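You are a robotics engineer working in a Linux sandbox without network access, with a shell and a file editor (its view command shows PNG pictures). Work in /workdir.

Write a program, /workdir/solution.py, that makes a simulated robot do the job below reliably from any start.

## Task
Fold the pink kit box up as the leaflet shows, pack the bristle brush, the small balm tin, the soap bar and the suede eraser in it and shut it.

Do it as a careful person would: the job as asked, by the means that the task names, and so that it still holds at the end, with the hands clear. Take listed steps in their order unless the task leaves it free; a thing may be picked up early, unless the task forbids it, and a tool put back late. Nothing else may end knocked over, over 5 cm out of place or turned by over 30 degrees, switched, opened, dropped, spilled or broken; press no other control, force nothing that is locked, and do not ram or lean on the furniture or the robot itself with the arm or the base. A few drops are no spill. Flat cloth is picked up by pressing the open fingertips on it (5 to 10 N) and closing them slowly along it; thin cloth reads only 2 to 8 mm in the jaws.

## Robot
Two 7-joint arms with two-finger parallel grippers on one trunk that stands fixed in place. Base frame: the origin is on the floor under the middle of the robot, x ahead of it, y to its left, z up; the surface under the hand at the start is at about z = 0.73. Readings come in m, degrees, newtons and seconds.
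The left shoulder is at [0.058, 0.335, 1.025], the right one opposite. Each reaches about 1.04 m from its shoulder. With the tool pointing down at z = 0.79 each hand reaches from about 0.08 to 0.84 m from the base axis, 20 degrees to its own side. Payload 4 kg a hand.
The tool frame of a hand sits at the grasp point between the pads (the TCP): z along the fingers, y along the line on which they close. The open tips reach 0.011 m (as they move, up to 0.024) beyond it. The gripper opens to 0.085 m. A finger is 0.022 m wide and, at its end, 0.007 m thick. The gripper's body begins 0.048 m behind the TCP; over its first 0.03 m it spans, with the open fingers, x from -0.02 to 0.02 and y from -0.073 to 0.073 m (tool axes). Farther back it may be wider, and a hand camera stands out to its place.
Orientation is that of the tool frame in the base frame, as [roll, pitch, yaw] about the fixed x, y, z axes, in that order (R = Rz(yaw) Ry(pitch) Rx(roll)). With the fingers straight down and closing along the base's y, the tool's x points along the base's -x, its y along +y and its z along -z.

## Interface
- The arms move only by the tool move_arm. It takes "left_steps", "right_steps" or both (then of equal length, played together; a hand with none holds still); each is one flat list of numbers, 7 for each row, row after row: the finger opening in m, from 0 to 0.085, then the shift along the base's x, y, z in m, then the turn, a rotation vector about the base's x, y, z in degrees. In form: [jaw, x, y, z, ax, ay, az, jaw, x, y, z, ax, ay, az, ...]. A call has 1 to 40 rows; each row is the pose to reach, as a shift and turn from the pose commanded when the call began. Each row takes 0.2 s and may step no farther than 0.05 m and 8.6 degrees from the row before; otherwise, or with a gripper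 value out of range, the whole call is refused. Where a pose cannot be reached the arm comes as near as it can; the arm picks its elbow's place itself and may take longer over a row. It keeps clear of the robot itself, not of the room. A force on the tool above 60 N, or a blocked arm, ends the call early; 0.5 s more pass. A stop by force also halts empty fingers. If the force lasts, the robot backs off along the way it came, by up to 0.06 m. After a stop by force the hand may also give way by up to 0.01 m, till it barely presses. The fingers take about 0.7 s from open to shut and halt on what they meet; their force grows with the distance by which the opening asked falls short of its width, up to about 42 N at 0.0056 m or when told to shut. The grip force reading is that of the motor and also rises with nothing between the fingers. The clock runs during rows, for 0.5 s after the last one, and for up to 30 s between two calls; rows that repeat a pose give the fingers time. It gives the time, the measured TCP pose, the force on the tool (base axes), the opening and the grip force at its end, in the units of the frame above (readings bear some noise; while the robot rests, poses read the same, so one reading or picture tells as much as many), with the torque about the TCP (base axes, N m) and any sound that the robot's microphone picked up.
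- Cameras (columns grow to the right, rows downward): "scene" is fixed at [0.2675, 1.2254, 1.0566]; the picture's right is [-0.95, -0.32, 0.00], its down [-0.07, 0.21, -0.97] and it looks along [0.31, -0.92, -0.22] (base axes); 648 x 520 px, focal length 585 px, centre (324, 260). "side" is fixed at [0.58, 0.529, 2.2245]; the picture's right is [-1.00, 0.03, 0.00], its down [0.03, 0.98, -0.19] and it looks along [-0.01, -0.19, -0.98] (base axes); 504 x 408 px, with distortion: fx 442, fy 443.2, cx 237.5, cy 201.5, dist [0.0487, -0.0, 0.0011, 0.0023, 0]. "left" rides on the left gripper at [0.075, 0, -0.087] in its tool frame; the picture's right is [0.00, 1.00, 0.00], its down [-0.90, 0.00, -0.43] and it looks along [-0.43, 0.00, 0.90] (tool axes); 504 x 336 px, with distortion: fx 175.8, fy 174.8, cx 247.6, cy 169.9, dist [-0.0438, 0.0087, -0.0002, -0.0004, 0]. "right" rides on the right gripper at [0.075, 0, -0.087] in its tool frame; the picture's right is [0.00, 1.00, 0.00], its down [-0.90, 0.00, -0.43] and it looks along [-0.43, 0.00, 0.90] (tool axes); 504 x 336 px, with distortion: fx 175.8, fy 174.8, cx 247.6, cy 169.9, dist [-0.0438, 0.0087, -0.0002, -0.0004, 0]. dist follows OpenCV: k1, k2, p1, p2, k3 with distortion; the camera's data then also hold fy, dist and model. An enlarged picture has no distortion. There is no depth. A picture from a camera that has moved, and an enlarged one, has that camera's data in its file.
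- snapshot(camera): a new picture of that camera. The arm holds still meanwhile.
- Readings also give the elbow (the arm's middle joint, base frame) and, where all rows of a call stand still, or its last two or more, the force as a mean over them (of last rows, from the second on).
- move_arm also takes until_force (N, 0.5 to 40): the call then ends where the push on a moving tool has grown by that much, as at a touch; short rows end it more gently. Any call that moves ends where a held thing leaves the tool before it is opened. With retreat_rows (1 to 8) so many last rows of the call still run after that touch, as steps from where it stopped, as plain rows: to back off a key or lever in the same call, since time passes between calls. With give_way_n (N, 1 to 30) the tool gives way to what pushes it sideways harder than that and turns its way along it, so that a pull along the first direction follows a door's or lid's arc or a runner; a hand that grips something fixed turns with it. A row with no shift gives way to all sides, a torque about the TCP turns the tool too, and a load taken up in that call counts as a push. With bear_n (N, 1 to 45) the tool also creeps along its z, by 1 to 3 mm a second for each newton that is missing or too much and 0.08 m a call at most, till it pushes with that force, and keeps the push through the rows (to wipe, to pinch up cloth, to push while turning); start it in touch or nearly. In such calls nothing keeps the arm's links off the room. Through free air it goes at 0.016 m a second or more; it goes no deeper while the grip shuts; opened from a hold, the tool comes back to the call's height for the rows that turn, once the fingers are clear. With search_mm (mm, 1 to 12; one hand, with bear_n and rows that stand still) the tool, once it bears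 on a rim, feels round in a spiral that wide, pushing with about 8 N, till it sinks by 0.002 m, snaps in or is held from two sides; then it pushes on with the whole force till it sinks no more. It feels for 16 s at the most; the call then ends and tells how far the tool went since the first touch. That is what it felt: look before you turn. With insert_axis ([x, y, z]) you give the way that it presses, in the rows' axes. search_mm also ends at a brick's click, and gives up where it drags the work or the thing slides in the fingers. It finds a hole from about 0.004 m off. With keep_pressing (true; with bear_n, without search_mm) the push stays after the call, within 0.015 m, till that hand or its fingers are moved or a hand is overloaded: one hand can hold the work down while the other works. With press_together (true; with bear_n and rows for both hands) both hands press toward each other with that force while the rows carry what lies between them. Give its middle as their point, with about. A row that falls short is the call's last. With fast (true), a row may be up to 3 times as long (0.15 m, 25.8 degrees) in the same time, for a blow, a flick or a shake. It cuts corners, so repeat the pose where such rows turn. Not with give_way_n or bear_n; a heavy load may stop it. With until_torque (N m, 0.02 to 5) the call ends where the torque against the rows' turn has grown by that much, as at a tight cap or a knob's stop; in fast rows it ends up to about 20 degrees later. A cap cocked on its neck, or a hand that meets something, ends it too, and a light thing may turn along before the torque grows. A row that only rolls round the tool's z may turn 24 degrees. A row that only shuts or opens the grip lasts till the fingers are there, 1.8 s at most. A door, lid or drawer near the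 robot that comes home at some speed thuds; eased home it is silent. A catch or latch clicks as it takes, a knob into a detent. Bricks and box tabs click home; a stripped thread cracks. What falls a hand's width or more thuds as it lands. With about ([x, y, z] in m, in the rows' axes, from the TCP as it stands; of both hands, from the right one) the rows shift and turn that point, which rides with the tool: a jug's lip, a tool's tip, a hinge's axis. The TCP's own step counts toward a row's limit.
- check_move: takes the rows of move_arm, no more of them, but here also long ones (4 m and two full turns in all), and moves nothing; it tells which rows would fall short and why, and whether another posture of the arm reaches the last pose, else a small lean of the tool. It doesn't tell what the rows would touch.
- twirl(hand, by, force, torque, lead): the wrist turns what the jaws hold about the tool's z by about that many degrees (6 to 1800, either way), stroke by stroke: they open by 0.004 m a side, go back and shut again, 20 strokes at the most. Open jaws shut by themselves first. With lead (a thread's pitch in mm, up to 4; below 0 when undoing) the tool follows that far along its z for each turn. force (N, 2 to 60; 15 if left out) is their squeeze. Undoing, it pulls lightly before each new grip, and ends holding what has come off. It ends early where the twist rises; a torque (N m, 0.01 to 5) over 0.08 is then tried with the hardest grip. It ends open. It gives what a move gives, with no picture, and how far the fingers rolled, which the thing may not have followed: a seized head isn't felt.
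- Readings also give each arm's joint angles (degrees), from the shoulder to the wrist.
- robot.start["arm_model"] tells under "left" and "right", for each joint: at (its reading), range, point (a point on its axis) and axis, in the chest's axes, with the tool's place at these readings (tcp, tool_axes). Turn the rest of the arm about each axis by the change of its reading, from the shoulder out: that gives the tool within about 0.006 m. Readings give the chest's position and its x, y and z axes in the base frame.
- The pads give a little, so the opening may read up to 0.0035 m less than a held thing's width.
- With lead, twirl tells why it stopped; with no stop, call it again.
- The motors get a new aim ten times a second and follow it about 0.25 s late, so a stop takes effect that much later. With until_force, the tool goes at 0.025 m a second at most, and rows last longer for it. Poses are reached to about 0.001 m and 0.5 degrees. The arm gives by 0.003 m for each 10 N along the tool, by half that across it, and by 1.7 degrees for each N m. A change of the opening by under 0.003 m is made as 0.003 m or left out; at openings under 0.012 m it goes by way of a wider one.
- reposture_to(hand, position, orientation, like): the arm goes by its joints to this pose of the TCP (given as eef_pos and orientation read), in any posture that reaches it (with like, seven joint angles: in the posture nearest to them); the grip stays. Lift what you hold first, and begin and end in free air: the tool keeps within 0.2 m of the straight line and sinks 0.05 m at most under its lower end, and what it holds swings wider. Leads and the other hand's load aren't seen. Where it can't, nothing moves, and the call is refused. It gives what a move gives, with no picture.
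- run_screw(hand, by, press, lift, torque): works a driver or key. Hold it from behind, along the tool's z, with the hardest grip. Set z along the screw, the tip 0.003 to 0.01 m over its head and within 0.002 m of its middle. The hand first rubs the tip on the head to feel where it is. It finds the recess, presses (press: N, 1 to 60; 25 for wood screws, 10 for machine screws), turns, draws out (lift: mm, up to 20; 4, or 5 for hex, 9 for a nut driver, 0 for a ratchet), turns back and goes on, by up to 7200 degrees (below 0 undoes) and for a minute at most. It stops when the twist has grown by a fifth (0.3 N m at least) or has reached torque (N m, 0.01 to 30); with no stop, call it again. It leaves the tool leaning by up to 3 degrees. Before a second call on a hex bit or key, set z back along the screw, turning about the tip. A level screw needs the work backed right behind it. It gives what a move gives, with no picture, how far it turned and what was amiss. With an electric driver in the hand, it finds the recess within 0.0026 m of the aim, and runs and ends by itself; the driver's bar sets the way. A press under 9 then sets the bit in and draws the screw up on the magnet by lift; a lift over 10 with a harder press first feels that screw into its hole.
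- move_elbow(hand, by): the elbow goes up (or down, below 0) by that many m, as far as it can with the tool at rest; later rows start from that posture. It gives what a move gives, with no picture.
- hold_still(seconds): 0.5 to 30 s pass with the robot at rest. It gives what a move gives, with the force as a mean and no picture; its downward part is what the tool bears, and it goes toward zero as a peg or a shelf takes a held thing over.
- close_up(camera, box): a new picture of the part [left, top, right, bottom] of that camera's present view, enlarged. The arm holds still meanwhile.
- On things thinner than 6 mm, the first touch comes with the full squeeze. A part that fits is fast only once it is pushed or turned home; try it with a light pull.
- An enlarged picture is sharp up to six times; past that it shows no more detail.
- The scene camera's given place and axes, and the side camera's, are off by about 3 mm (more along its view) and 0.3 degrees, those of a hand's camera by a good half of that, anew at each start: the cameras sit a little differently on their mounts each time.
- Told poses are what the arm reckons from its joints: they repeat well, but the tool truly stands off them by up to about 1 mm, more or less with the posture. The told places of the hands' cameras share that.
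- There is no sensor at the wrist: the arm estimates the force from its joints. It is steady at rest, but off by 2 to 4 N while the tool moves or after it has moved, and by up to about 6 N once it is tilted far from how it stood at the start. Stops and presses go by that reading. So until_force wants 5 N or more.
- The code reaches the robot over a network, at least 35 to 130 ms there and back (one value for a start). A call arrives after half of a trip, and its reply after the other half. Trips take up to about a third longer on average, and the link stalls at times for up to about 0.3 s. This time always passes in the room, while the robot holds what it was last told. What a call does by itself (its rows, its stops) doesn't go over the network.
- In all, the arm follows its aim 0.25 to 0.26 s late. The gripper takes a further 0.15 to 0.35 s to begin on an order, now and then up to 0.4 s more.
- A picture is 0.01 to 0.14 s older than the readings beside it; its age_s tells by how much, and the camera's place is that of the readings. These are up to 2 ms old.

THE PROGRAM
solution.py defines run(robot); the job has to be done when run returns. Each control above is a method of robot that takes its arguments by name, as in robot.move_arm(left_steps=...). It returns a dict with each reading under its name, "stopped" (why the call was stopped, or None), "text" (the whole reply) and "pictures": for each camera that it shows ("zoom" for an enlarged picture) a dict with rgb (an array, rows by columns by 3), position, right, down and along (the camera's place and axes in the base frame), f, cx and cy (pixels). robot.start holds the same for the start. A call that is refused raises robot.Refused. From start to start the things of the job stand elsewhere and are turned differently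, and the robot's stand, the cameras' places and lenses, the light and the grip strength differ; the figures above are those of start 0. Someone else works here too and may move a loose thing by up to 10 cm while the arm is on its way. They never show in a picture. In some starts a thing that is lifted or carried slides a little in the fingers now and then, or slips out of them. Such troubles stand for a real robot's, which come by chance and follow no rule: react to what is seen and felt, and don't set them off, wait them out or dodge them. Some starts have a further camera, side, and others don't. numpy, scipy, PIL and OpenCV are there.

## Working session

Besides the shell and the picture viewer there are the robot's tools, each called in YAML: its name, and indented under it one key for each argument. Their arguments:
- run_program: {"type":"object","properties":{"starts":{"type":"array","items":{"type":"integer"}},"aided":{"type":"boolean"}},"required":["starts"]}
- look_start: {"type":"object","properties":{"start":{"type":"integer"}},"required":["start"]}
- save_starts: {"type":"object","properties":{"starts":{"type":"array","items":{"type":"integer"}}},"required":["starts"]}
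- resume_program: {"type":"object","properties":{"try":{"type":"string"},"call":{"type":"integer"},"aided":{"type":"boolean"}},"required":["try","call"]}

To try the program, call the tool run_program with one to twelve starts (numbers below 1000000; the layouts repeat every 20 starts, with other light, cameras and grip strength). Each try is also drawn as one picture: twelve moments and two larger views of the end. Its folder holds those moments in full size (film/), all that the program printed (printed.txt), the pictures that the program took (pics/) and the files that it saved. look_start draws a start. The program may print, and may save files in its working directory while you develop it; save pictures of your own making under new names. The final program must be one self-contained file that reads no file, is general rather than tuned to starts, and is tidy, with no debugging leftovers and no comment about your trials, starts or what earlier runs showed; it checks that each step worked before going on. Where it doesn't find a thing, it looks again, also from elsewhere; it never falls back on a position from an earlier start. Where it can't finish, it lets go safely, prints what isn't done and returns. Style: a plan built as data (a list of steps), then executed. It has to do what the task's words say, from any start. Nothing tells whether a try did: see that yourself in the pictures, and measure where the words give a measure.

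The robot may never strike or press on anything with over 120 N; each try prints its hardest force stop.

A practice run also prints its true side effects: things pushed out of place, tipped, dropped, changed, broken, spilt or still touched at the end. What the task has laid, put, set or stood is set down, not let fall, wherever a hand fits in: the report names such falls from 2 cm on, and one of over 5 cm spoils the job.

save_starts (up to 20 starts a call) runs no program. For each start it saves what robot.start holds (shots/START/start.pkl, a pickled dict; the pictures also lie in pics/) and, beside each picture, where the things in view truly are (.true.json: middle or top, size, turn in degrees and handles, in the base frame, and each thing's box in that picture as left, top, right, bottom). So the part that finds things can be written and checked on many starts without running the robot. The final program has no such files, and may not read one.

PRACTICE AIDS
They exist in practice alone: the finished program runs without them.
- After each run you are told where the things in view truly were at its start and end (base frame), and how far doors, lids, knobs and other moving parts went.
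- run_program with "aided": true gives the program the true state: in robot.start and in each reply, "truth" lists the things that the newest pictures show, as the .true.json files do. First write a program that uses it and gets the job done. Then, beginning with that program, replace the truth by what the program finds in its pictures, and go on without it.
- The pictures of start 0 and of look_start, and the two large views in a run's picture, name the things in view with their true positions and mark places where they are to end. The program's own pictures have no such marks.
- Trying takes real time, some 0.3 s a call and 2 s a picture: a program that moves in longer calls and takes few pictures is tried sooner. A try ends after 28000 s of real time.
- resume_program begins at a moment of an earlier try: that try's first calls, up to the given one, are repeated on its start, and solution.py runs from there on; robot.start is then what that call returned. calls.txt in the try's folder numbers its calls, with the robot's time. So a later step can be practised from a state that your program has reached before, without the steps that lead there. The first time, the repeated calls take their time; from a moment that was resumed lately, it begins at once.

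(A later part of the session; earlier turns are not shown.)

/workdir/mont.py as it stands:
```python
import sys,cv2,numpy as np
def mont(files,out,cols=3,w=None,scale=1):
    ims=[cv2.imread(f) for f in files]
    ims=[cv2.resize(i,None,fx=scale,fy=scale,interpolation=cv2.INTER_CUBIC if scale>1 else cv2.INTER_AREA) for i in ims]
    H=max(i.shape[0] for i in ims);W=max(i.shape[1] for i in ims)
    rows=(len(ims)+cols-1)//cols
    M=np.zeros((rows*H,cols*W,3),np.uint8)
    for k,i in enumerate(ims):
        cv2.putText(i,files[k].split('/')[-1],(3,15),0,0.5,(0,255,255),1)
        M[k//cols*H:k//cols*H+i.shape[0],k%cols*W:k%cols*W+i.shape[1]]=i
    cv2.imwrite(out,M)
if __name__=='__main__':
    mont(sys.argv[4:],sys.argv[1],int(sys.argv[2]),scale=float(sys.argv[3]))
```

```bash
cd /workdir && ls && cat src/a_rig.py && cat src/b_job.py && cat src/dev.py && cat e1.py && cat mk.sh
```

```text
__pycache__
e1.py
lib0.py
mk.sh
mont.py
pics
rect.py
rect2.py
runs
shots
solution.py
src
start0
v
import numpy as np
import cv2
from scipy.spatial.transform import Rotation as Rot

HANDS = ("left", "right")
SIGN = {"left": 1, "right": -1}
OTHER = {"left": "right", "right": "left"}
DOWN = np.diag([1.0, -1.0, -1.0])


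class Failed(Exception):
    """A step could not be carried out."""


def vec(*values):
    return np.array(values, float)


def sin(degrees):
    return np.sin(np.radians(degrees))


def cos(degrees):
    return np.cos(np.radians(degrees))


def turn(axis, degrees):
    return Rot.from_rotvec(np.asarray(axis, float) * degrees, degrees=True).as_matrix()


def tool_axes(heading, lean):
    """Tool pointing down, its camera toward `heading`, its body leaning by (toward x, toward y) degrees."""
    return turn((-lean[1], lean[0], 0), 1) @ turn((0, 0, 1), heading) @ DOWN


def tip_reach(jaw):
    """How far the fingertips reach beyond the TCP at this opening."""
    return np.sqrt(0.0575 ** 2 - (jaw / 2 - 0.0055) ** 2) - 0.033


def pose(point, heading, lean=(0, 0), jaw=0.0, spot=(0, 0, 0)):
    """The pose [x, y, z, heading, lean x, lean y, jaw] that brings a spot of the fingertips to a point."""
    tcp = point - tool_axes(heading, lean) @ (np.asarray(spot, float) + (0, 0, tip_reach(jaw)))
    return np.r_[tcp, heading, lean, jaw]


class Arms:
    """Moves the hands through absolute poses and keeps track of what was last commanded."""

    def __init__(self, robot):
        self.robot, self.state = robot, robot.start
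        self.aim = {}
        for hand in HANDS:
            wound = self.state[hand + "_joint angles"][6] * np.sign(self.state["arm_model"][hand]["axis"][6][2])
            self.aim[hand] = self.measured(hand, wound)

    def call(self, name, **arguments):
        reply = getattr(self.robot, name)(**arguments)
        if "left_eef_pos" in reply:
            self.state = reply
        return reply

    def measured(self, hand, near=None):
        near = self.aim[hand][3] if near is None else near
        axes = Rot.from_euler("xyz", self.state[hand + "_orientation"], degrees=True).as_matrix()
        up = -axes[:, 2]
        lean = up[:2] / max(np.hypot(*up[:2]), 1e-9) * np.degrees(np.arctan2(np.hypot(*up[:2]), up[2]))
        ahead = turn((lean[1], -lean[0], 0), 1) @ axes[:, 0]
        heading = near + (np.degrees(np.arctan2(ahead[1], ahead[0])) - near + 180) % 360 - 180
        return np.r_[self.state[hand + "_eef_pos"], heading, lean, np.clip(self.width(hand), 0, 0.085)]

    def width(self, hand):
        return self.state[hand + "_gripper_width"]

    def force(self, hand):
        return np.array(self.state[hand + "_contact_force"])

    def move(self, paths, step=0.04, **options):
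        """Run {hand: [pose, ...]} in rows of at most `step` m. Returns why it was stopped, or None."""
        rows = {hand: [] for hand in paths}
        last = {hand: self.aim[hand] for hand in paths}
        for k in range(max(map(len, paths.values()))):
            goal = {hand: path[min(k, len(path) - 1)] for hand, path in paths.items()}
            gaps = [goal[hand] - last[hand] for hand in paths]
            count = max(max(np.linalg.norm(d[:3]) / step, (abs(d[3]) + np.hypot(*d[4:6])) / 8.2) for d in gaps)
            count = max(1, int(np.ceil(count - 1e-6)))
            for hand in paths:
                rows[hand] += list(np.linspace(last[hand], goal[hand], count + 1)[1:])
            last = goal
        for first in range(0, len(next(iter(rows.values()))), 40):
            part = {hand: poses[first:first + 40] for hand, poses in rows.items()}
            steps = {hand + "_steps": self.steps(hand, poses) for hand, poses in part.items()}
            stopped = self.call("move_arm", **steps, **options)["stopped"]
            for hand, poses in part.items():
                self.aim[hand] = np.r_[self.measured(hand, poses[-1][3])[:6], poses[-1][6]] if stopped else poses[-1]
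            if stopped:
                return stopped
        return None

    def steps(self, hand, poses):
        start = self.aim[hand]
        back = tool_axes(start[3], start[4:6]).T
        numbers = []
        for q in poses:
            spin = Rot.from_matrix(tool_axes(q[3], q[4:6]) @ back).as_rotvec(degrees=True)
            numbers += [float(np.clip(q[6], 0, 0.085)), *(q[:3] - start[:3]).tolist(), *spin.tolist()]
        return numbers

TABLE = 0.73
HALF_X, HALF_Y, WALL = 0.0765, 0.0915, 0.0495


class Box:
    def __init__(self):
        self.place = vec(0, 0, 0)
        self.angle = {}

    def point(self, x, y, z):
        return vec(*self.place[:2], TABLE) + turn((0, 0, 1), self.place[2]) @ vec(x, y, z)

    def pose(self, point, heading, lean=(0, 0), jaw=0.0, spot=(0, 0, 0)):
        yaw = self.place[2]
        return pose(self.point(*point), heading + yaw, turn((0, 0, 1), yaw)[:2, :2] @ lean, jaw, spot)


def raised(q, by):
    return q + vec(0, 0, by, 0, 0, 0, 0)


def at_height(q, z):
    return np.r_[q[:2], TABLE + z, q[3:]]


def toward(degrees):
    return vec(cos(degrees), sin(degrees))


class Job:
    def __init__(self, robot):
        self.arms, self.box = Arms(robot), Box()

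    def go(self, hand, path, **options):
        return self.arms.move({hand: path}, **options)

    def unwind(self):
        paths = {}
        for hand in HANDS:
            q = self.arms.aim[hand].copy()
            q[3], q[6] = np.clip(q[3], -100, 100), 0
            paths[hand] = [q]
        self.arms.move(paths)

    def travel(self, goals, height=0.12):
        paths = {}
        for hand, goal in goals.items():
            now = self.arms.aim[hand]
            paths[hand] = [at_height(now, max(height, now[2] - TABLE)), at_height(goal, max(height, goal[2] - TABLE)), goal]
        self.arms.move(paths)

    def holder(self, x, y, heading, lean):
        return self.box.pose((x, y, 0.003 + 0.011 * sin(np.hypot(*lean))), heading, lean)

    def press(self, hand, q, force, sideways=(0, 0)):
        """Press down at q till the hand bears with about that force and pushes sideways as asked."""
        arms = self.arms
        free, want = arms.force(hand), -vec(*sideways, -force)
        goal = raised(q, -force / 3000)
        for _ in range(4):
            self.go(hand, [goal], step=0.008)
            miss = want - (arms.force(hand) - free)
            if abs(miss[2]) < 0.12 * force and np.linalg.norm(miss[:2]) < 4:
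                break
            goal = goal - np.r_[np.clip(miss / (1600, 1600, 2300), -0.009, 0.009), 0, 0, 0, 0]

    def let_go(self, hand, by=0.01):
        q = np.r_[self.arms.measured(hand)[:3], self.arms.aim[hand][3:]]
        self.go(hand, [q, raised(q, by)], step=0.015)

    def lift_edge(self, hand, hinge, out, length, heading, hold, angle, force=28):
        box, arms = self.box, self.arms
        u = toward(out)
        spot = (-0.011 * cos(heading - out), 0, 0)
        shift = vec(0, 0)
        tip = lambda r, z: box.pose((*(hinge + (r + shift[0]) * u), z + shift[1]), heading, 1.5 * u, spot=spot)
        ahead = turn((0, 0, 1), box.place[2])[:2, :2] @ u
        self.travel({hand: tip(length + 0.008, 0.02), OTHER[hand]: raised(hold, 0.008)})
        self.press(OTHER[hand], hold, 42, 9 * ahead)
        self.go(hand, [tip(length + 0.008, 0.005), tip(length + 0.008, -0.002), tip(length + 0.008, -0.002)])
        shift[1] = arms.measured(hand)[2] - tip(length, 0)[2]
        r = length - force / 2100
        self.go(hand, [tip(length + 0.008, -0.001), tip(r, -0.001)], step=0.005)
        for _ in range(3):
            push = arms.force(hand)[:2] @ ahead
            if push > force - 2: break
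            r -= min(0.009, (force - push) / 1400)
            self.go(hand, [tip(r, -0.001)], step=0.005)
        lag = (arms.measured(hand) - arms.aim[hand])[:2] @ ahead
        shift[0] = r + lag - length
        show(self, f'edge lag={lag*1000:.1f} shift={shift*1000}', 'both')
        self.go(hand, [tip((length - lag) * cos(a), (length - 0.008) * sin(a)) for a in np.linspace(0, angle, 7)[1:]]); show(self, 'up', hand)
        self.go(hand, [tip(length + 0.008, (length - 0.012) * sin(angle))], step=0.012); show(self, 'flip', hand)
        return tip, lag

    def flip(self, hand, hinge, out, length, heading, hold, depth):
        tip, lag = self.lift_edge(hand, hinge, out, length, heading, hold, 38)
        self.go(hand, [tip(length + 0.008, 0.005), tip(length + 0.008, 0), tip(length + 0.008, 0), tip(length, 0), tip(length - 0.5 * lag, 0)])
        h = length - 0.0085
        arc = [tip((length - lag * k) * cos(a), h * sin(a)) for a, k in ((12, .5), (24, .4), (36, .25), (50, .1), (65, 0))]
        over = [tip(h * cos(a) + 0.0015 * sin(a), 0.0015 + h * sin(a) - 0.0015 * cos(a)) for a in [*np.arange(80, depth - 4, 14), depth, depth]]
        self.go(hand, arc + over); show(self, 'over', hand)
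        self.go(hand, over[-3::-1] + [tip(0.035, 0.04)]); show(self, 'rest', hand)

    def raise_side(self, hand):
        s = SIGN[hand]
        self.flip(hand, vec(0, s * HALF_Y), 90 * s, WALL, 90 * s, self.holder(0, -0.03 * s, -90 * s, (0, -25 * s)), 140)

    def fold_ear(self, hand, end, depth):
        s, box = SIGN[hand], self.box
        def tip(a, r=0.046):
            side = np.interp(a, (0, 60, 120), (76, 80, 76))
            out = HALF_Y + 0.03 * cos(side)
            return box.pose((end * (0.0735 + r * cos(a) + 0.011 * sin(a)), s * (out - r * sin(a) + 0.014 * cos(a)), 0.028), 90 * s)
        self.travel({hand: tip(-20)}, 0.09)
        path = [tip(a) for a in np.arange(0, depth + 1, 15)]
        self.go(hand, path); show(self, 'ear', hand)
        self.go(hand, path[-2:3:-1] + [raised(path[3], 0.05)]); show(self, 'rest')

    def nudge_side(self, hand):
        s = SIGN[hand]
        tip = lambda y: self.box.pose((0, s * y, 0.028), 90 * s, spot=(-0.011, 0, 0))
        self.travel({hand: tip(0.14)}, 0.09)
        self.go(hand, [tip(0.0935), tip(0.0935), tip(0.125)], step=0.015); show(self, 'nudge')

    @staticmethod
    def chain(wall, top, inner, reach):
        """The point (x, z) on the outside of the inner wall, `reach` from its crease."""
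        way = lambda a: vec(-cos(a), sin(a))
        a = wall + top + inner
        return vec(-HALF_X, 0.0015) + 0.0485 * way(wall) + 0.007 * way(wall + top) + reach * way(a) + 0.0015 * way(a - 90)

    def lift_front(self):
        hold = self.holder(0.03, 0, 0, (20, 10))
        self.lift_edge('right', vec(-0.132, 0), 180, 0.0475, 0, hold, 41)
        tip = lambda x, z: self.box.pose((x, 0, z), 0, spot=(0.011, 0, 0))
        path = [tip(*(self.chain(w, t, i, 0.0475) + (push, -0.014))) for w, t, i, push in ((3, 8, 14, .002), (8, 14, 20, .005), (15, 25, 22, .005), (28, 33, 22, .003))]
        path += [tip(*(self.chain(w, 35, 22, 0.035) + (0.002, 0))) for w in (45, 58, 70, 78)]
        self.go('right', [tip(-0.188, 0.005), tip(-0.188, 0.001), tip(-0.188, 0.001), tip(-0.175, 0.001)] + path, step=0.015); show(self, 'front up', 'right')
        self.go('right', [raised(path[-2], 0.005), raised(path[-3], 0.01), tip(-0.16, 0.1)], step=0.02); show(self, 'front rest')
        self.let_go('left')

    def stand_sides(self):
        box = self.box
        around = lambda y, z, jaw: box.pose((-0.015, y, z), 180, jaw=jaw)
        ears = lambda y, z: box.pose((0.079, y, z), 0, jaw=0.085)
        self.travel({'right': around(-0.104, 0.07, 0.05), 'left': ears(0.014, 0.075)}, 0.13)
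        self.go('right', [around(-0.104, 0.008, 0.05), around(-0.098, 0.007, 0.028), around(-0.0935, 0.006, 0.014), around(-0.0915, 0.005, 0.006)], step=0.02); show(self, 'around', 'right')
        self.go('left', [ears(0.014, 0.058), ears(0.007, 0.05), ears(0, 0.044)], step=0.008); show(self, 'ears', 'left')
        self.press('left', ears(0, 0.044), 20); show(self, 'ears', 'left')
        self.go('right', [around(-0.0915, 0.006, 0.025), around(-0.0915, 0.07, 0.025)]); show(self, 'off')
        zoom(self, 'scene', (0.03, 0, 0.03), 0.15)

    def roll_front(self):
        box, hand = self.box, 'right'
        shut = lambda x, z: box.pose((x, 0, z), -90)
        self.travel({hand: shut(-0.175, 0.05)}, 0.13)
        for w, t, i, r in ((45, 15, 15, .03), (65, 20, 20, .028), (88, 25, 22, .022), (90, 40, 25, .017), (90, 55, 28, .015), (90, 70, 30, .015), (90, 88, 32, .015)):
            x, z = self.chain(w, t, i, r)
            self.go(hand, [shut(x + np.interp(w + t + i, (160, 200), (-0.004, 0.004)), z - np.interp(t, (25, 55), (0, 0.006)))], step=0.012); show(self, f'crease {w} {t} {i}', hand)
        zoom(self, 'scene', (-0.05, 0, 0.03), 0.13)
        fingers = lambda x, z, front=-0.078: box.pose(((x + front) / 2, 0, z), -90, jaw=x - front)
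        self.go(hand, [shut(-0.055, 0.066), fingers(-0.05, 0.066, -0.11), fingers(-0.038, 0.062, -0.11)]); show(self, 'open', hand)
        for x, z, f in ((-32, 48, -105), (-30, 38, -90), (-33, 28, -78), (-41, 18, -78), (-50, 13, -78), (-60, 13, -78), (-69, 13, -78)):
            self.go(hand, [fingers(x / 1000, z / 1000, f / 1000)] * 2, step=0.012); show(self, f'roll {x} {z} w={self.arms.width(hand)*1000:.1f} g={self.arms.state["right_grip_force"]}', hand)
            if x in (-33, -69): zoom(self, 'scene', (-0.05, 0, 0.03), 0.13)
        self.go(hand, [fingers(-0.06, 0.013, -0.086)] * 3); show(self, 'open')
        self.go(hand, [fingers(-0.06, 0.07, -0.086)]); show(self, 'up')
        zoom(self, 'scene', (-0.05, 0, 0.03), 0.13)

# ---------------------------------------------------------------- development helpers
import time, pickle
np.set_printoptions(precision=1, suppress=True, linewidth=200)
SHORT={'left side':'sL','right side':'sR','left front ear':'feL','right front ear':'feR','left back ear':'beL','right back ear':'beR','front wall':'fw','wall top':'top','inner wall':'in','back wall':'bw','lid':'lid','left lid wing':'wL','right lid wing':'wR','lid flap':'flap'}
TRUTH={}
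_call=Arms.call
NCALL=[0]
def note(r):
    if r.get('truth'): TRUTH['fresh']=set()
    for t in r.get('truth') or []:
        n=t['name'].replace('pink kit box ',''); n=SHORT.get(n,n); TRUTH[n]=t; TRUTH['fresh'].add(n)
def call(self,name,**a):
    r=_call(self,name,**a); note(r)
    if name not in('check_move',): NCALL[0]+=1
    if r.get('stopped') and 'as much as was asked' not in r['stopped']: print('   STOP',NCALL[0],r['stopped'][:200])
    for l in r['text'].split('\n'):
        if any(w in l for w in ('sound','heard','short','click','thud')): print('   NOTE',NCALL[0],l[:200])
    return r
Arms.call=call
def show(job,tag,hand=None):
    b=TRUTH['pink kit box']; a=job.arms
    o=f"[{NCALL[0]}] {tag}: "+' '.join(f"{k}{'' if k in TRUTH['fresh'] else '?'}={TRUTH[k]['now']:.0f}" for k in SHORT.values() if k in TRUTH and abs(TRUTH[k]['now'])>1.4)
    o+=f" box {b['centre'][0]*1000:.0f},{b['centre'][1]*1000:.0f},{b['yaw']+90:.0f}"+(f" tilt {b['tilt']}" if b['tilt'] else '')
    for h in ([hand] if hand in HANDS else HANDS if hand else []):
        o+=f" | {h[0]} err{(a.measured(h)-a.aim[h])[:3]*1000} F{a.force(h)}"
    print(o)
_cams={}
def zoom(job,cam,p,half=0.12):
    a=job.arms
    if cam not in _cams or cam in HANDS: _cams[cam]=(cam not in HANDS and a.robot.start['pictures'].get(cam)) or a.call('snapshot',camera=cam)['pictures'][cam]
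    c=_cams[cam]; d=job.box.point(*p)-c['position']; z=d@c['along']
    u=c['cx']+c['f']*(d@c['right'])/z; v=c['cy']+c['f']*(d@c['down'])/z; k=c['f']*half/z
    H,W=c['rgb'].shape[:2]
    return a.call('close_up',camera=cam,box=[int(max(0,u-k)),int(max(0,v-k*.8)),int(min(W,u+k)),int(min(H,v+k*.8))])
def true_box(job):
    b=TRUTH['pink kit box']; job.box.place=vec(b['centre'][0],b['centre'][1],b['yaw']+90)
    if 'sL' in TRUTH['fresh'] and 'sR' in TRUTH['fresh'] and 'fw' in TRUTH['fresh'] and 'bw' in TRUTH['fresh']:
        job.box.place[:2]=np.mean([b['centre'][:2]]+[TRUTH[k]['pivot'][:2] for k in('sL','sR','fw','bw')],axis=0)
    for k in SHORT.values():
        if k in TRUTH: job.box.angle[k]=TRUTH[k]['now']

_move=Arms.move
AIMS={}
def move(self,*a,**k):
    r=_move(self,*a,**k); AIMS[round(self.state['time'],1)]={h:self.aim[h].tolist() for h in HANDS}
    pickle.dump(AIMS,open('aims.pkl','wb')); return r
Arms.move=move
def resumed(robot,heads=None,aims=None):
    note(robot.start); robot.start.setdefault('arm_model',{'left':{'axis':[[0,0,-1]]*7},'right':{'axis':[[0,0,1]]*7}}); robot.start.setdefault('pictures',{})
    job=Job(robot); true_box(job)
    if aims:
        for h in HANDS: job.arms.aim[h]=np.array(aims[h])
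    print({h:job.arms.aim[h].round(3).tolist() for h in HANDS})
    return job
def run(robot):
    job=resumed(robot); job.arms.aim['left'][6]=job.arms.aim['right'][6]=0
    job.lift_front(); true_box(job)
    job.stand_sides(); true_box(job)
    job.roll_front()
cat src/a_rig.py src/b_job.py src/dev.py e1.py > solution.py; python3 -m py_compile solution.py
```

```bash
cd /workdir && ls v | tail -50; ls runs; ls runs/025_start19; cat runs/025_start19/printed.txt | head -80
```

```text
a.png
all_left.png
all_right.png
all_scene.png
all_side.png
b.png
rect.png
rect_raw.png
002_start17
003_start19
004_start19
005_start19
006_start19
007_start19
008_start19
009_start19
010_start19
011_start19
012_start19
013_start19
014_start19
015_start17
016_start19
017_start19
017_start3
017_start7
018_start19
019_start19
020_start19
021_start19
022_start19
023_start19
024_start19
025_start19
aims.pkl
calls.txt
film
film.png
pics
printed.txt
solution.py
{'left': [0.436, 0.293, 0.782, 90.1, 0.1, 0.0, 0.0], 'right': [0.435, 0.117, 0.768, -90.278, -0.028, -25.0, 0.0]}
[8] edge lag=21.1 shift=[-2.1  0.2]: sL=70 sR=69 feL=84 feR=81 beL=80 beR=84 box 436,158,0 | l err[11.8 -3.9 21.6] F[ 9.3 -0.8 42.8] | r err[-21.1   0.4   1.3] F[-26.7  -1.5   6.4]
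[9] up: sL=70 sR=69 feL=84 feR=81 beL=80 beR=83 top=14 in=20 box 439,158,0 | r err[-16.4   0.7   2.3] F[-21.8  -3.   10.5]
[10] flip: sL=70 sR=69 feL=84 feR=81 beL=80 beR=83 in=4 box 439,158,0 | r err[ 0.  -0.9  0. ] F[ 0.5 -1.7 -0.1]
[11] front up: sL=70 sR=69 feL=84 feR=81 beL=80 beR=83 fw=64 top=50 in=24 box 439,158,0 | r err[0.2 0.1 1.5] F[-3.5  0.   2.8]
[12] front rest: sL=70 sR=69 feL=84 feR=81 beL=80 beR=83 fw=28 top=23 in=10 box 439,158,0
[15] around: sL=69 sR=85 feL?=84 feR=81 beL=80 beR=83 fw=28 top=23 in=10 box 438,161,0 | r err[ 0.6  0.7 -0.7] F[-0.9  0.1  1.1]
[16] ears: sL=84 sR=85 feL?=84 feR=81 beL=80 beR=83 fw=28 top=23 in=10 box 438,161,0 | l err[0.1 0.  1.8] F[0.  0.6 4.6]
[20] ears: sL=91 sR=92 feL?=84 feR=84 beL=75 beR=78 fw=8 top=23 in?=10 box 438,161,0 | l err[ 4.4 -1.8 11.7] F[ 0.3  2.3 20.7]
[21] off: sL=91 sR=92 feL?=84 feR=84 beL=75 beR=78 fw=8 top?=23 in?=10 box 438,161,0 tilt 1
[25] crease 45 15 15: sL?=91 sR=92 feL=83 feR=86 beL=75 beR=78 fw=8 top=22 in=10 box 438,161,0 tilt 1 | r err[ 0.1 -0.2  0.4] F[-0.6  0.1  0.8]
[26] crease 65 20 20: sL?=91 sR=92 feL=83 feR=86 beL=75 beR=78 fw=9 top=22 in=10 box 438,161,0 tilt 1 | r err[-0.5  0.1 -0.3] F[-2.2  0.7 -0.8]
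[27] crease 88 25 22: sL?=91 sR=92 feL=83 feR=87 beL=75 beR=78 fw=9 top=22 in=10 box 438,161,0 tilt 1 | r err[-0.2  0.4 -0.9] F[ 0.4  1.5 -1.1]
[28] crease 90 40 25: sL?=91 sR=92 feL=83 feR=87 beL=75 beR=78 fw=9 top=22 in=10 box 438,161,0 tilt 1 | r err[-0.4 -0.  -0.1] F[0.9 1.5 1.1]
[29] crease 90 55 28: sL=91 sR=92 feL=83 feR=87 beL=75 beR=78 fw=12 top=22 in=10 box 438,161,0 tilt 1 | r err[-0.1  0.4 -0.4] F[-0.5  0.2  0.8]
[30] crease 90 70 30: sL=91 sR=92 feL=84 feR=88 beL=76 beR=78 fw=12 top=22 in=10 box 438,161,0 tilt 1 | r err[0.7 0.3 0.2] F[-0.5 -0.1 -1. ]
[31] crease 90 88 32: sL=91 sR=92 feL=84 feR=88 beL=76 beR=78 fw=12 top=22 in=10 box 438,161,0 tilt 1 | r err[-0.1  0.1  0.2] F[-1.4 -1.3  0.4]
[33] open: sL?=91 sR=92 feL=84 feR=88 beL=76 beR=78 fw=13 top=22 in=10 box 438,161,0 tilt 1 | r err[-0.5  0.8 -0. ] F[-0.9  0.3 -0.3]
[34] roll -32 48 w=72.8 g=0.1: sL=91 sR=92 feL=84 feR=88 beL=76 beR=78 fw=13 top=22 in=10 box 438,161,0 tilt 1 | r err[-0.5  0.5  0.1] F[-2.  -0.5  1. ]
[35] roll -30 38 w=60.8 g=0.1: sL=91 sR=92 feL=84 feR=88 beL=76 beR=78 fw=14 top=22 in=10 box 438,161,0 tilt 1 | r err[-0.2  0.6  0.1] F[ 0.  -0.9 -0.8]
[36] roll -33 28 w=44.8 g=0.0: sL=91 sR=92 feL=84 feR=88 beL=76 beR=78 fw=14 top=22 in=10 box 438,161,0 tilt 1 | r err[-0.3  0.1  0.6] F[ 0.3 -0.8 -1.1]
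[38] roll -41 18 w=36.8 g=0.0: sL=91 sR=92 feL=85 feR=88 beL=76 beR=78 fw=14 top=22 in=10 box 438,161,0 tilt 1 | r err[-0.4  0.3 -0.2] F[ 1.8  0.5 -0.2]
[39] roll -50 13 w=27.6 g=0.1: sL=91 sR=92 feL=85 feR=88 beL=76 beR=78 fw=14 top=22 in=10 box 438,161,0 tilt 1 | r err[0.  0.4 0.2] F[ 0.2 -0.1 -0.6]
[40] roll -60 13 w=17.6 g=0.0: sL=91 sR=92 feL=85 feR=88 beL=76 beR=78 fw=14 top=22 in=10 box 438,161,0 tilt 1 | r err[-0.1  0.6 -0.1] F[ 1.1 -0.5 -0.4]
[41] roll -69 13 w=9.2 g=0.1: sL=91 sR=92 feL=85 feR=88 beL=76 beR=78 fw=14 top=22 in=10 box 438,161,0 tilt 1 | r err[0.  0.8 0. ] F[-0.4 -1.6  0.1]
[43] open: sL=91 sR=92 feL=85 feR=88 beL=76 beR=78 fw=15 top=22 in=10 box 438,161,0 tilt 1
[44] up: sL?=91 sR=92 feL=85 feR=88 beL=76 beR=78 fw=15 top=22 in=10 box 438,161,0 tilt 1
```

View /workdir/start0/pics/000_side.png

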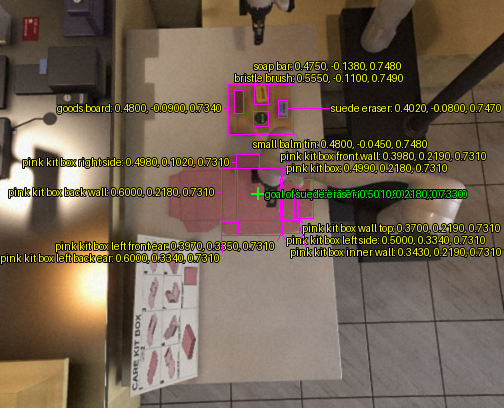

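```bash
cd /workdir && cat runs/023_start19/printed.txt | cut -c1-220 | tail -45; echo; cat runs/024_start19/printed.txt | cut -c1-220; ls runs/023_start19/pics runs/024_start19/pics; tail -45 runs/023_start19/calls.txt | cut -c1-120
```

```text
[7] edge lag=18.7 shift=[-1.8  0.3]:  box 435,155,0 | l err[ 4.1  2.4 17.3] F[-1.5  8.1 42.4] | r err[ -0.  -18.7   0.9] F[ -5.3 -27.1  11.6]
[8] up: sR=32 box 436,157,0 | r err[  0.4 -16.5   0.1] F[ -1.6 -23.7   8.4]
[9] flip: sR=11 box 436,157,0 | r err[-0.5 -0.7 -0.4] F[-1.6 -1.9 -0.6]
[11] over: sR=136 feR=-2 beR=-2 box 436,157,0 | r err[-0.5 -1.4  1.6] F[-2.9 -3.4  4.4]
[12] rest: sR=69 box 436,157,0 | r err[-1.  -0.7  0.4] F[-0.7  0.5 -0.6]
[14] ear: sR=60 feR=158 box 436,157,0 | r err[-0.9 -0.3 -0. ] F[ 0.2  1.4 -0.6]
[15] rest: sR=60 feR=81 box 436,157,0
[17] ear: sR=61 feR=81 beR=158 box 436,157,0 | r err[0.7 0.3 0.1] F[0.3 0.6 1. ]
[18] rest: sR=61 feR=81 beR=84 box 436,157,0
[20] nudge: sR=69 feR=81 beR=84 box 436,157,0
[28] edge lag=14.2 shift=[-1.   0.1]: sR=69 feR=81 beR=84 box 436,158,0 | l err[-0.5 14.2  1.6] F[-2.1 27.9  4.5] | r err[ 5.6  1.  24.6] F[ -2.  -11.   38.8]
[29] up: sL=36 sR=69 feR=81 beR=84 box 436,157,0 | l err[-0.1 12.5  4. ] F[-1.  22.6 11.6]
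[30] flip: sL=13 sR=69 feR=81 beR=84 box 436,157,0 | l err[-0.3 -0.6  0.4] F[ 0.8 -1.7  0.7]
[32] over: sL=137 sR=69 feL=-5 feR=81 beL=-4 beR=84 box 436,157,0 | l err[-1.3  2.5  0.8] F[-3.2  8.1  3.6]
[33] rest: sL=69 sR=69 feR=81 beR=84 box 436,157,0 | l err[-0.7 -0.5  0.3] F[ 0.9 -0.9  0. ]
[35] ear: sL=62 sR=69 feL=158 feR=81 beR=84 box 436,158,0 | l err[ 0.  -0.6 -0.5] F[ 1.2  1.9 -0.8]
[36] rest: sL=62 sR=69 feL=84 feR=81 beR=84 box 436,158,0
[38] ear: sL=62 sR=69 feL=84 feR=81 beL=158 beR=84 box 436,158,0 | l err[-0.4 -0.8 -0.2] F[0.1 0.4 1.9]
[39] rest: sL=62 sR=69 feL=84 feR=81 beL=80 beR=84 box 436,158,0
[41] nudge: sL=70 sR=69 feL=84 feR=81 beL=80 beR=84 box 436,158,0
[50] edge lag=21.8 shift=[-1.6  0.5]: sL=70 sR=69 feL=84 feR=81 beL=80 beR=84 box 436,158,0 | l err[13.3 -3.6 22. ] F[10.2 -1.3 41.1] | r err[-21.8   0.3   1.1] F[-26.8  -1.9   6.5]
[51] up: sL=70 sR=69 feL=84 feR=81 beL=80 beR=84 top=7 in=49 box 436,158,0 | r err[-11.4   0.5   7.2] F[-16.7  -6.1  18. ]
[52] flip: sL=70 sR=69 feL=84 feR=81 beL=80 beR=84 in=21 box 436,158,0 | r err[-0.5 -0.7 -0.7] F[-1.3 -0.9 -0.8]
[53] front up: sL=69 sR=68 feL=95 feR=96 beL=80 beR=84 fw=89 top=10 in=40 box 436,158,0 | r err[0.4 0.1 1.8] F[-1.7 -0.5  2.5]
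[54] front rest: sL=69 sR=68 feL=84 feR=81 beL=80 beR=84 fw=42 in=22 box 436,158,0
[57] around: sL=69 sR=85 feL?=84 feR=81 beL=80 beR=84 fw=42 in=22 box 436,161,0 | r err[-0.3  0.4  0.6] F[-0.4  0.7  2.5]
[58] ears: sL=85 sR=85 feL?=84 feR=81 beL=80 beR=82 fw=41 in=22 box 436,161,0 | l err[ 0.8 -0.5  1.3] F[0.4 0.8 4.7]
[62] ears: sL=92 sR=92 feL?=84 feR=88 beL=76 beR=78 fw=40 in=22 box 436,160,0 | l err[ 4.5 -3.5 11.9] F[-0.3 -2.1 21.6]
[63] off: sL=92 sR=92 feL?=84 feR=88 beL=75 beR=78 fw=40 in=22 box 436,160,0 tilt 1
[66] roll 30 35: sL?=92 sR=92 feL=88 feR=88 beL=75 beR=78 fw=43 in=22 box 435,160,0 tilt 1 | r err[-0.2 -0.2 -0.1] F[-1.3 -0.9 -1.1]
[67] roll 42 50: sL?=92 sR=92 feL=89 feR=89 beL=75 beR=78 fw=61 top=2 in=24 box 435,160,0 tilt 1 | r err[ 0.2 -0.5 -0.4] F[-2.4 -0.6 -0.2]
[68] roll 55 58: sL?=92 sR=92 feL=89 feR=89 beL=75 beR=78 fw=75 top=3 in=24 box 435,160,0 tilt 1 | r err[ 0.1 -0.4 -0.5] F[-3.1  0.6 -0.6]
[69] roll 70 60: sL?=92 sR=92 feL=90 feR=90 beL=76 beR=78 fw=88 top=4 in=26 box 435,160,0 tilt 1 | r err[-0.8 -0.2 -0.6] F[-1.5  0.8 -0.3]
[70] roll 85 60: sL?=92 sR=92 feL=90 feR=90 beL=76 beR=78 fw=90 top=11 in=38 box 436,160,0 tilt 1 | r err[-0.5  0.5 -0.3] F[-2.1  1.6  0.6]
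[71] roll 91 66: sL?=92 sR=92 feL=90 feR=90 beL=76 beR=78 fw=90 top=14 in=45 box 436,160,0 tilt 1 | r err[-0.7  0.2  0.3] F[-4.4 -0.9  2.4]
[72] roll 91 80: sL?=92 sR=92 feL=90 feR=90 beL=76 beR=78 fw=90 top=15 in=53 box 436,160,0 | r err[0.3 0.5 0.9] F[-2.   0.2  3.9]
[73] roll 95 w=44.0 g=1.8: sL=92 sR=92 feL=90 feR=90 beL=76 beR=78 fw=90 top=17 in=60 box 436,160,0 | r err[0.6 0.5 2.7] F[-1.3 -0.2  5.5]
[74] roll 110 w=44.0 g=5.2: sL=92 sR=92 feL=90 feR=90 beL=76 beR=78 fw=90 top=18 in=72 box 436,160,0 | r err[-0.5  1.1  5.8] F[-3.5 -0.5 10.6]
[76] roll 125 w=40.4 g=6.4: sL=92 sR=92 feL=90 feR=90 beL=76 beR=78 fw=90 top=16 in=100 box 436,160,0 | r err[-1.2  1.8  5.3] F[-5.4 -0.4 10.8]
[77] roll 140 w=35.2 g=7.7: sL=92 sR=92 feL=90 feR=90 beL=76 beR=78 fw=90 top=15 in=133 box 436,160,0 | r err[-1.   1.9  6.2] F[-5.2 -1.6 10.3]
[78] roll 155 w=34.8 g=22.6: sL=92 sR=92 feL=90 feR=90 beL=76 beR=78 fw=91 top=16 in=138 box 436,160,0 | r err[2.  1.9 9.2] F[-0.5 -0.9 13.6]
[80] roll 168 w=34.4 g=22.1: sL=92 sR=92 feL=90 feR=90 beL=76 beR=78 fw=91 top=19 in=138 box 436,160,0 | r err[ 5.4  1.9 11.7] F[ 2.4 -2.3 17.5]
[81] roll 180 w=34.0 g=20.9: sL=92 sR=92 feL=90 feR=90 beL=76 beR=78 fw=91 top=21 in=137 box 436,160,0 | r err[ 8.6  1.9 12.8] F[ 6.1 -1.2 18.2]

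{'left': [0.518, 0.153, 0.776, -0.009, -0.8, 1.3, 0.085], 'right': [0.371, 0.16, 0.814, -90.001, -0.3, -0.2, 0.052]}
[1] roll -30 62 w=50.0 g=0.1: sL=92 sR=92 feL=90 feR=90 beL=76 beR=78 fw=90 top=15 in=56 box 436,160,0 | r err[-0.5  0.  -0.4] F[-4.3  0.3  1.6]
[2] roll -30 46 w=50.8 g=2.9: sL=92 sR=92 feL=90 feR=90 beL=76 beR=78 fw=90 top=16 in=80 box 436,160,0 | r err[-0.7  0.3  1.2] F[-2.6  0.9  5.9]
[3] roll -20 39 w=60.4 g=2.0: sL=92 sR=92 feL=90 feR=90 beL=76 beR=78 fw=90 top=15 in=89 box 436,160,0 | r err[-1.3 -0.2  0.2] F[-5.2  0.2  5.7]
[6] roll -23 24 w=56.4 g=3.0: sL=92 sR=92 feL=90 feR=90 beL=76 beR=78 fw=90 top=14 in=112 box 436,160,0 | r err[-1.3 -0.1  0.4] F[-3.5  0.   3.8]
   STOP 7 stopped in row 2 (right hand): the held thing left the tool; the commanded pose is now the measured one
[7] roll -31 14 w=48.4 g=4.3: sL=90 sR=90 feL=90 feR=90 beL=76 beR=78 fw=88 top=3 in=62 box 436,160,0 | r err[0. 0. 0.] F[-0.5  0.3  1.2]
[9] roll -43 12 w=48.4 g=19.9: sL=89 sR=90 feL=89 feR=89 beL=75 beR=77 fw=87 top=-5 in=68 box 437,160,0 | r err[-1.8  0.3  2.9] F[-4.6 -2.2  8.3]
[10] roll -58 12 w=48.4 g=17.0: sL=89 sR=90 feL=89 feR=89 beL=75 beR=77 fw=80 in=70 box 437,160,0 | r err[-0.5  0.2  1.7] F[-4.3 -3.1  4. ]
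[12] roll -66 12 w=48.4 g=16.0: sL=89 sR=90 feL=89 feR=89 beL=75 beR=77 fw=76 in=72 box 437,160,0 | r err[0.1 0.3 0.5] F[-2.8 -1.4  0.6]
[13] roll -69 12 w=48.8 g=16.7: sL=89 sR=90 feL=89 feR=89 beL=75 beR=77 fw=75 in=73 box 437,160,0 | r err[0.5 0.3 0.1] F[-1.7 -1.7  1.5]
[14] roll -72 12 w=48.4 g=16.0: sL=89 sR=90 feL=88 feR=89 beL=75 beR=77 fw=74 top=2 in=73 box 437,161,0 | r err[0.6 0.6 0.3] F[-0.9 -0.9 -0.9]
[16] open: sL=89 sR=90 feL=89 feR=89 beL=75 beR=77 fw=78 in=70 box 437,161,0
   STOP 17 stopped in row 2 (right hand): the held thing left the tool; the commanded pose is now the measured one
[17] up: sL?=89 sR=88 feL=88 feR=88 beL=75 beR=78 fw=77 top=-3 in=24 bw=13 box 433,160,0 tilt 13
runs/023_start19/pics:
000_left.json
000_left.png
000_right.json
000_right.png
000_scene.json
000_scene.png
000_side.json
000_side.png
081_zoom.json
081_zoom.png
094_zoom.json
094_zoom.png
098_zoom.json
098_zoom.png
102_zoom.json
102_zoom.png

runs/024_start19/pics:
096_scene.json
096_scene.png
097_zoom.json
097_zoom.png
100_zoom.json
100_zoom.png
103_zoom.json
103_zoom.png
108_zoom.json
108_zoom.png
111_zoom.json
111_zoom.png
38 77.8 s move_arm
39 80.2 s move_arm
40 81.9 s move_arm
41 84.1 s move_arm
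42 85.2 s move_arm
43 90.0 s move_arm
44 91.2 s move_arm
45 92.1 s move_arm
46 92.9 s move_arm
47 94.0 s move_arm
48 95.8 s move_arm
49 96.7 s move_arm
50 97.5 s move_arm
51 99.2 s move_arm
52 100.6 s move_arm
53 105.0 s move_arm
54 107.6 s move_arm
55 108.7 s move_arm
56 115.4 s move_arm
57 117.4 s move_arm
58 119.3 s move_arm
59 120.1 s move_arm
60 121.0 s move_arm
61 121.8 s move_arm
62 122.5 s move_arm
63 124.8 s move_arm
64 124.9 s close_up
65 132.6 s move_arm
66 133.8 s move_arm
67 135.4 s move_arm
68 136.4 s move_arm
69 137.8 s move_arm
70 139.3 s move_arm
71 140.6 s move_arm
72 141.4 s move_arm
73 142.8 s move_arm
74 144.3 s move_arm
75 144.3 s close_up
76 145.3 s move_arm
77 146.3 s move_arm
78 147.2 s move_arm
79 147.3 s close_up
80 148.2 s move_arm
81 149.2 s move_arm
82 149.2 s close_up
```

```bash
cd /workdir && python3 mont.py v/a.png 3 0.8 runs/023_start19/pics/081_zoom.png runs/023_start19/pics/094_zoom.png runs/023_start19/pics/098_zoom.png runs/023_start19/pics/102_zoom.png runs/024_start19/pics/097_zoom.png runs/024_start19/pics/100_zoom.png
```

```text
(no output)
```

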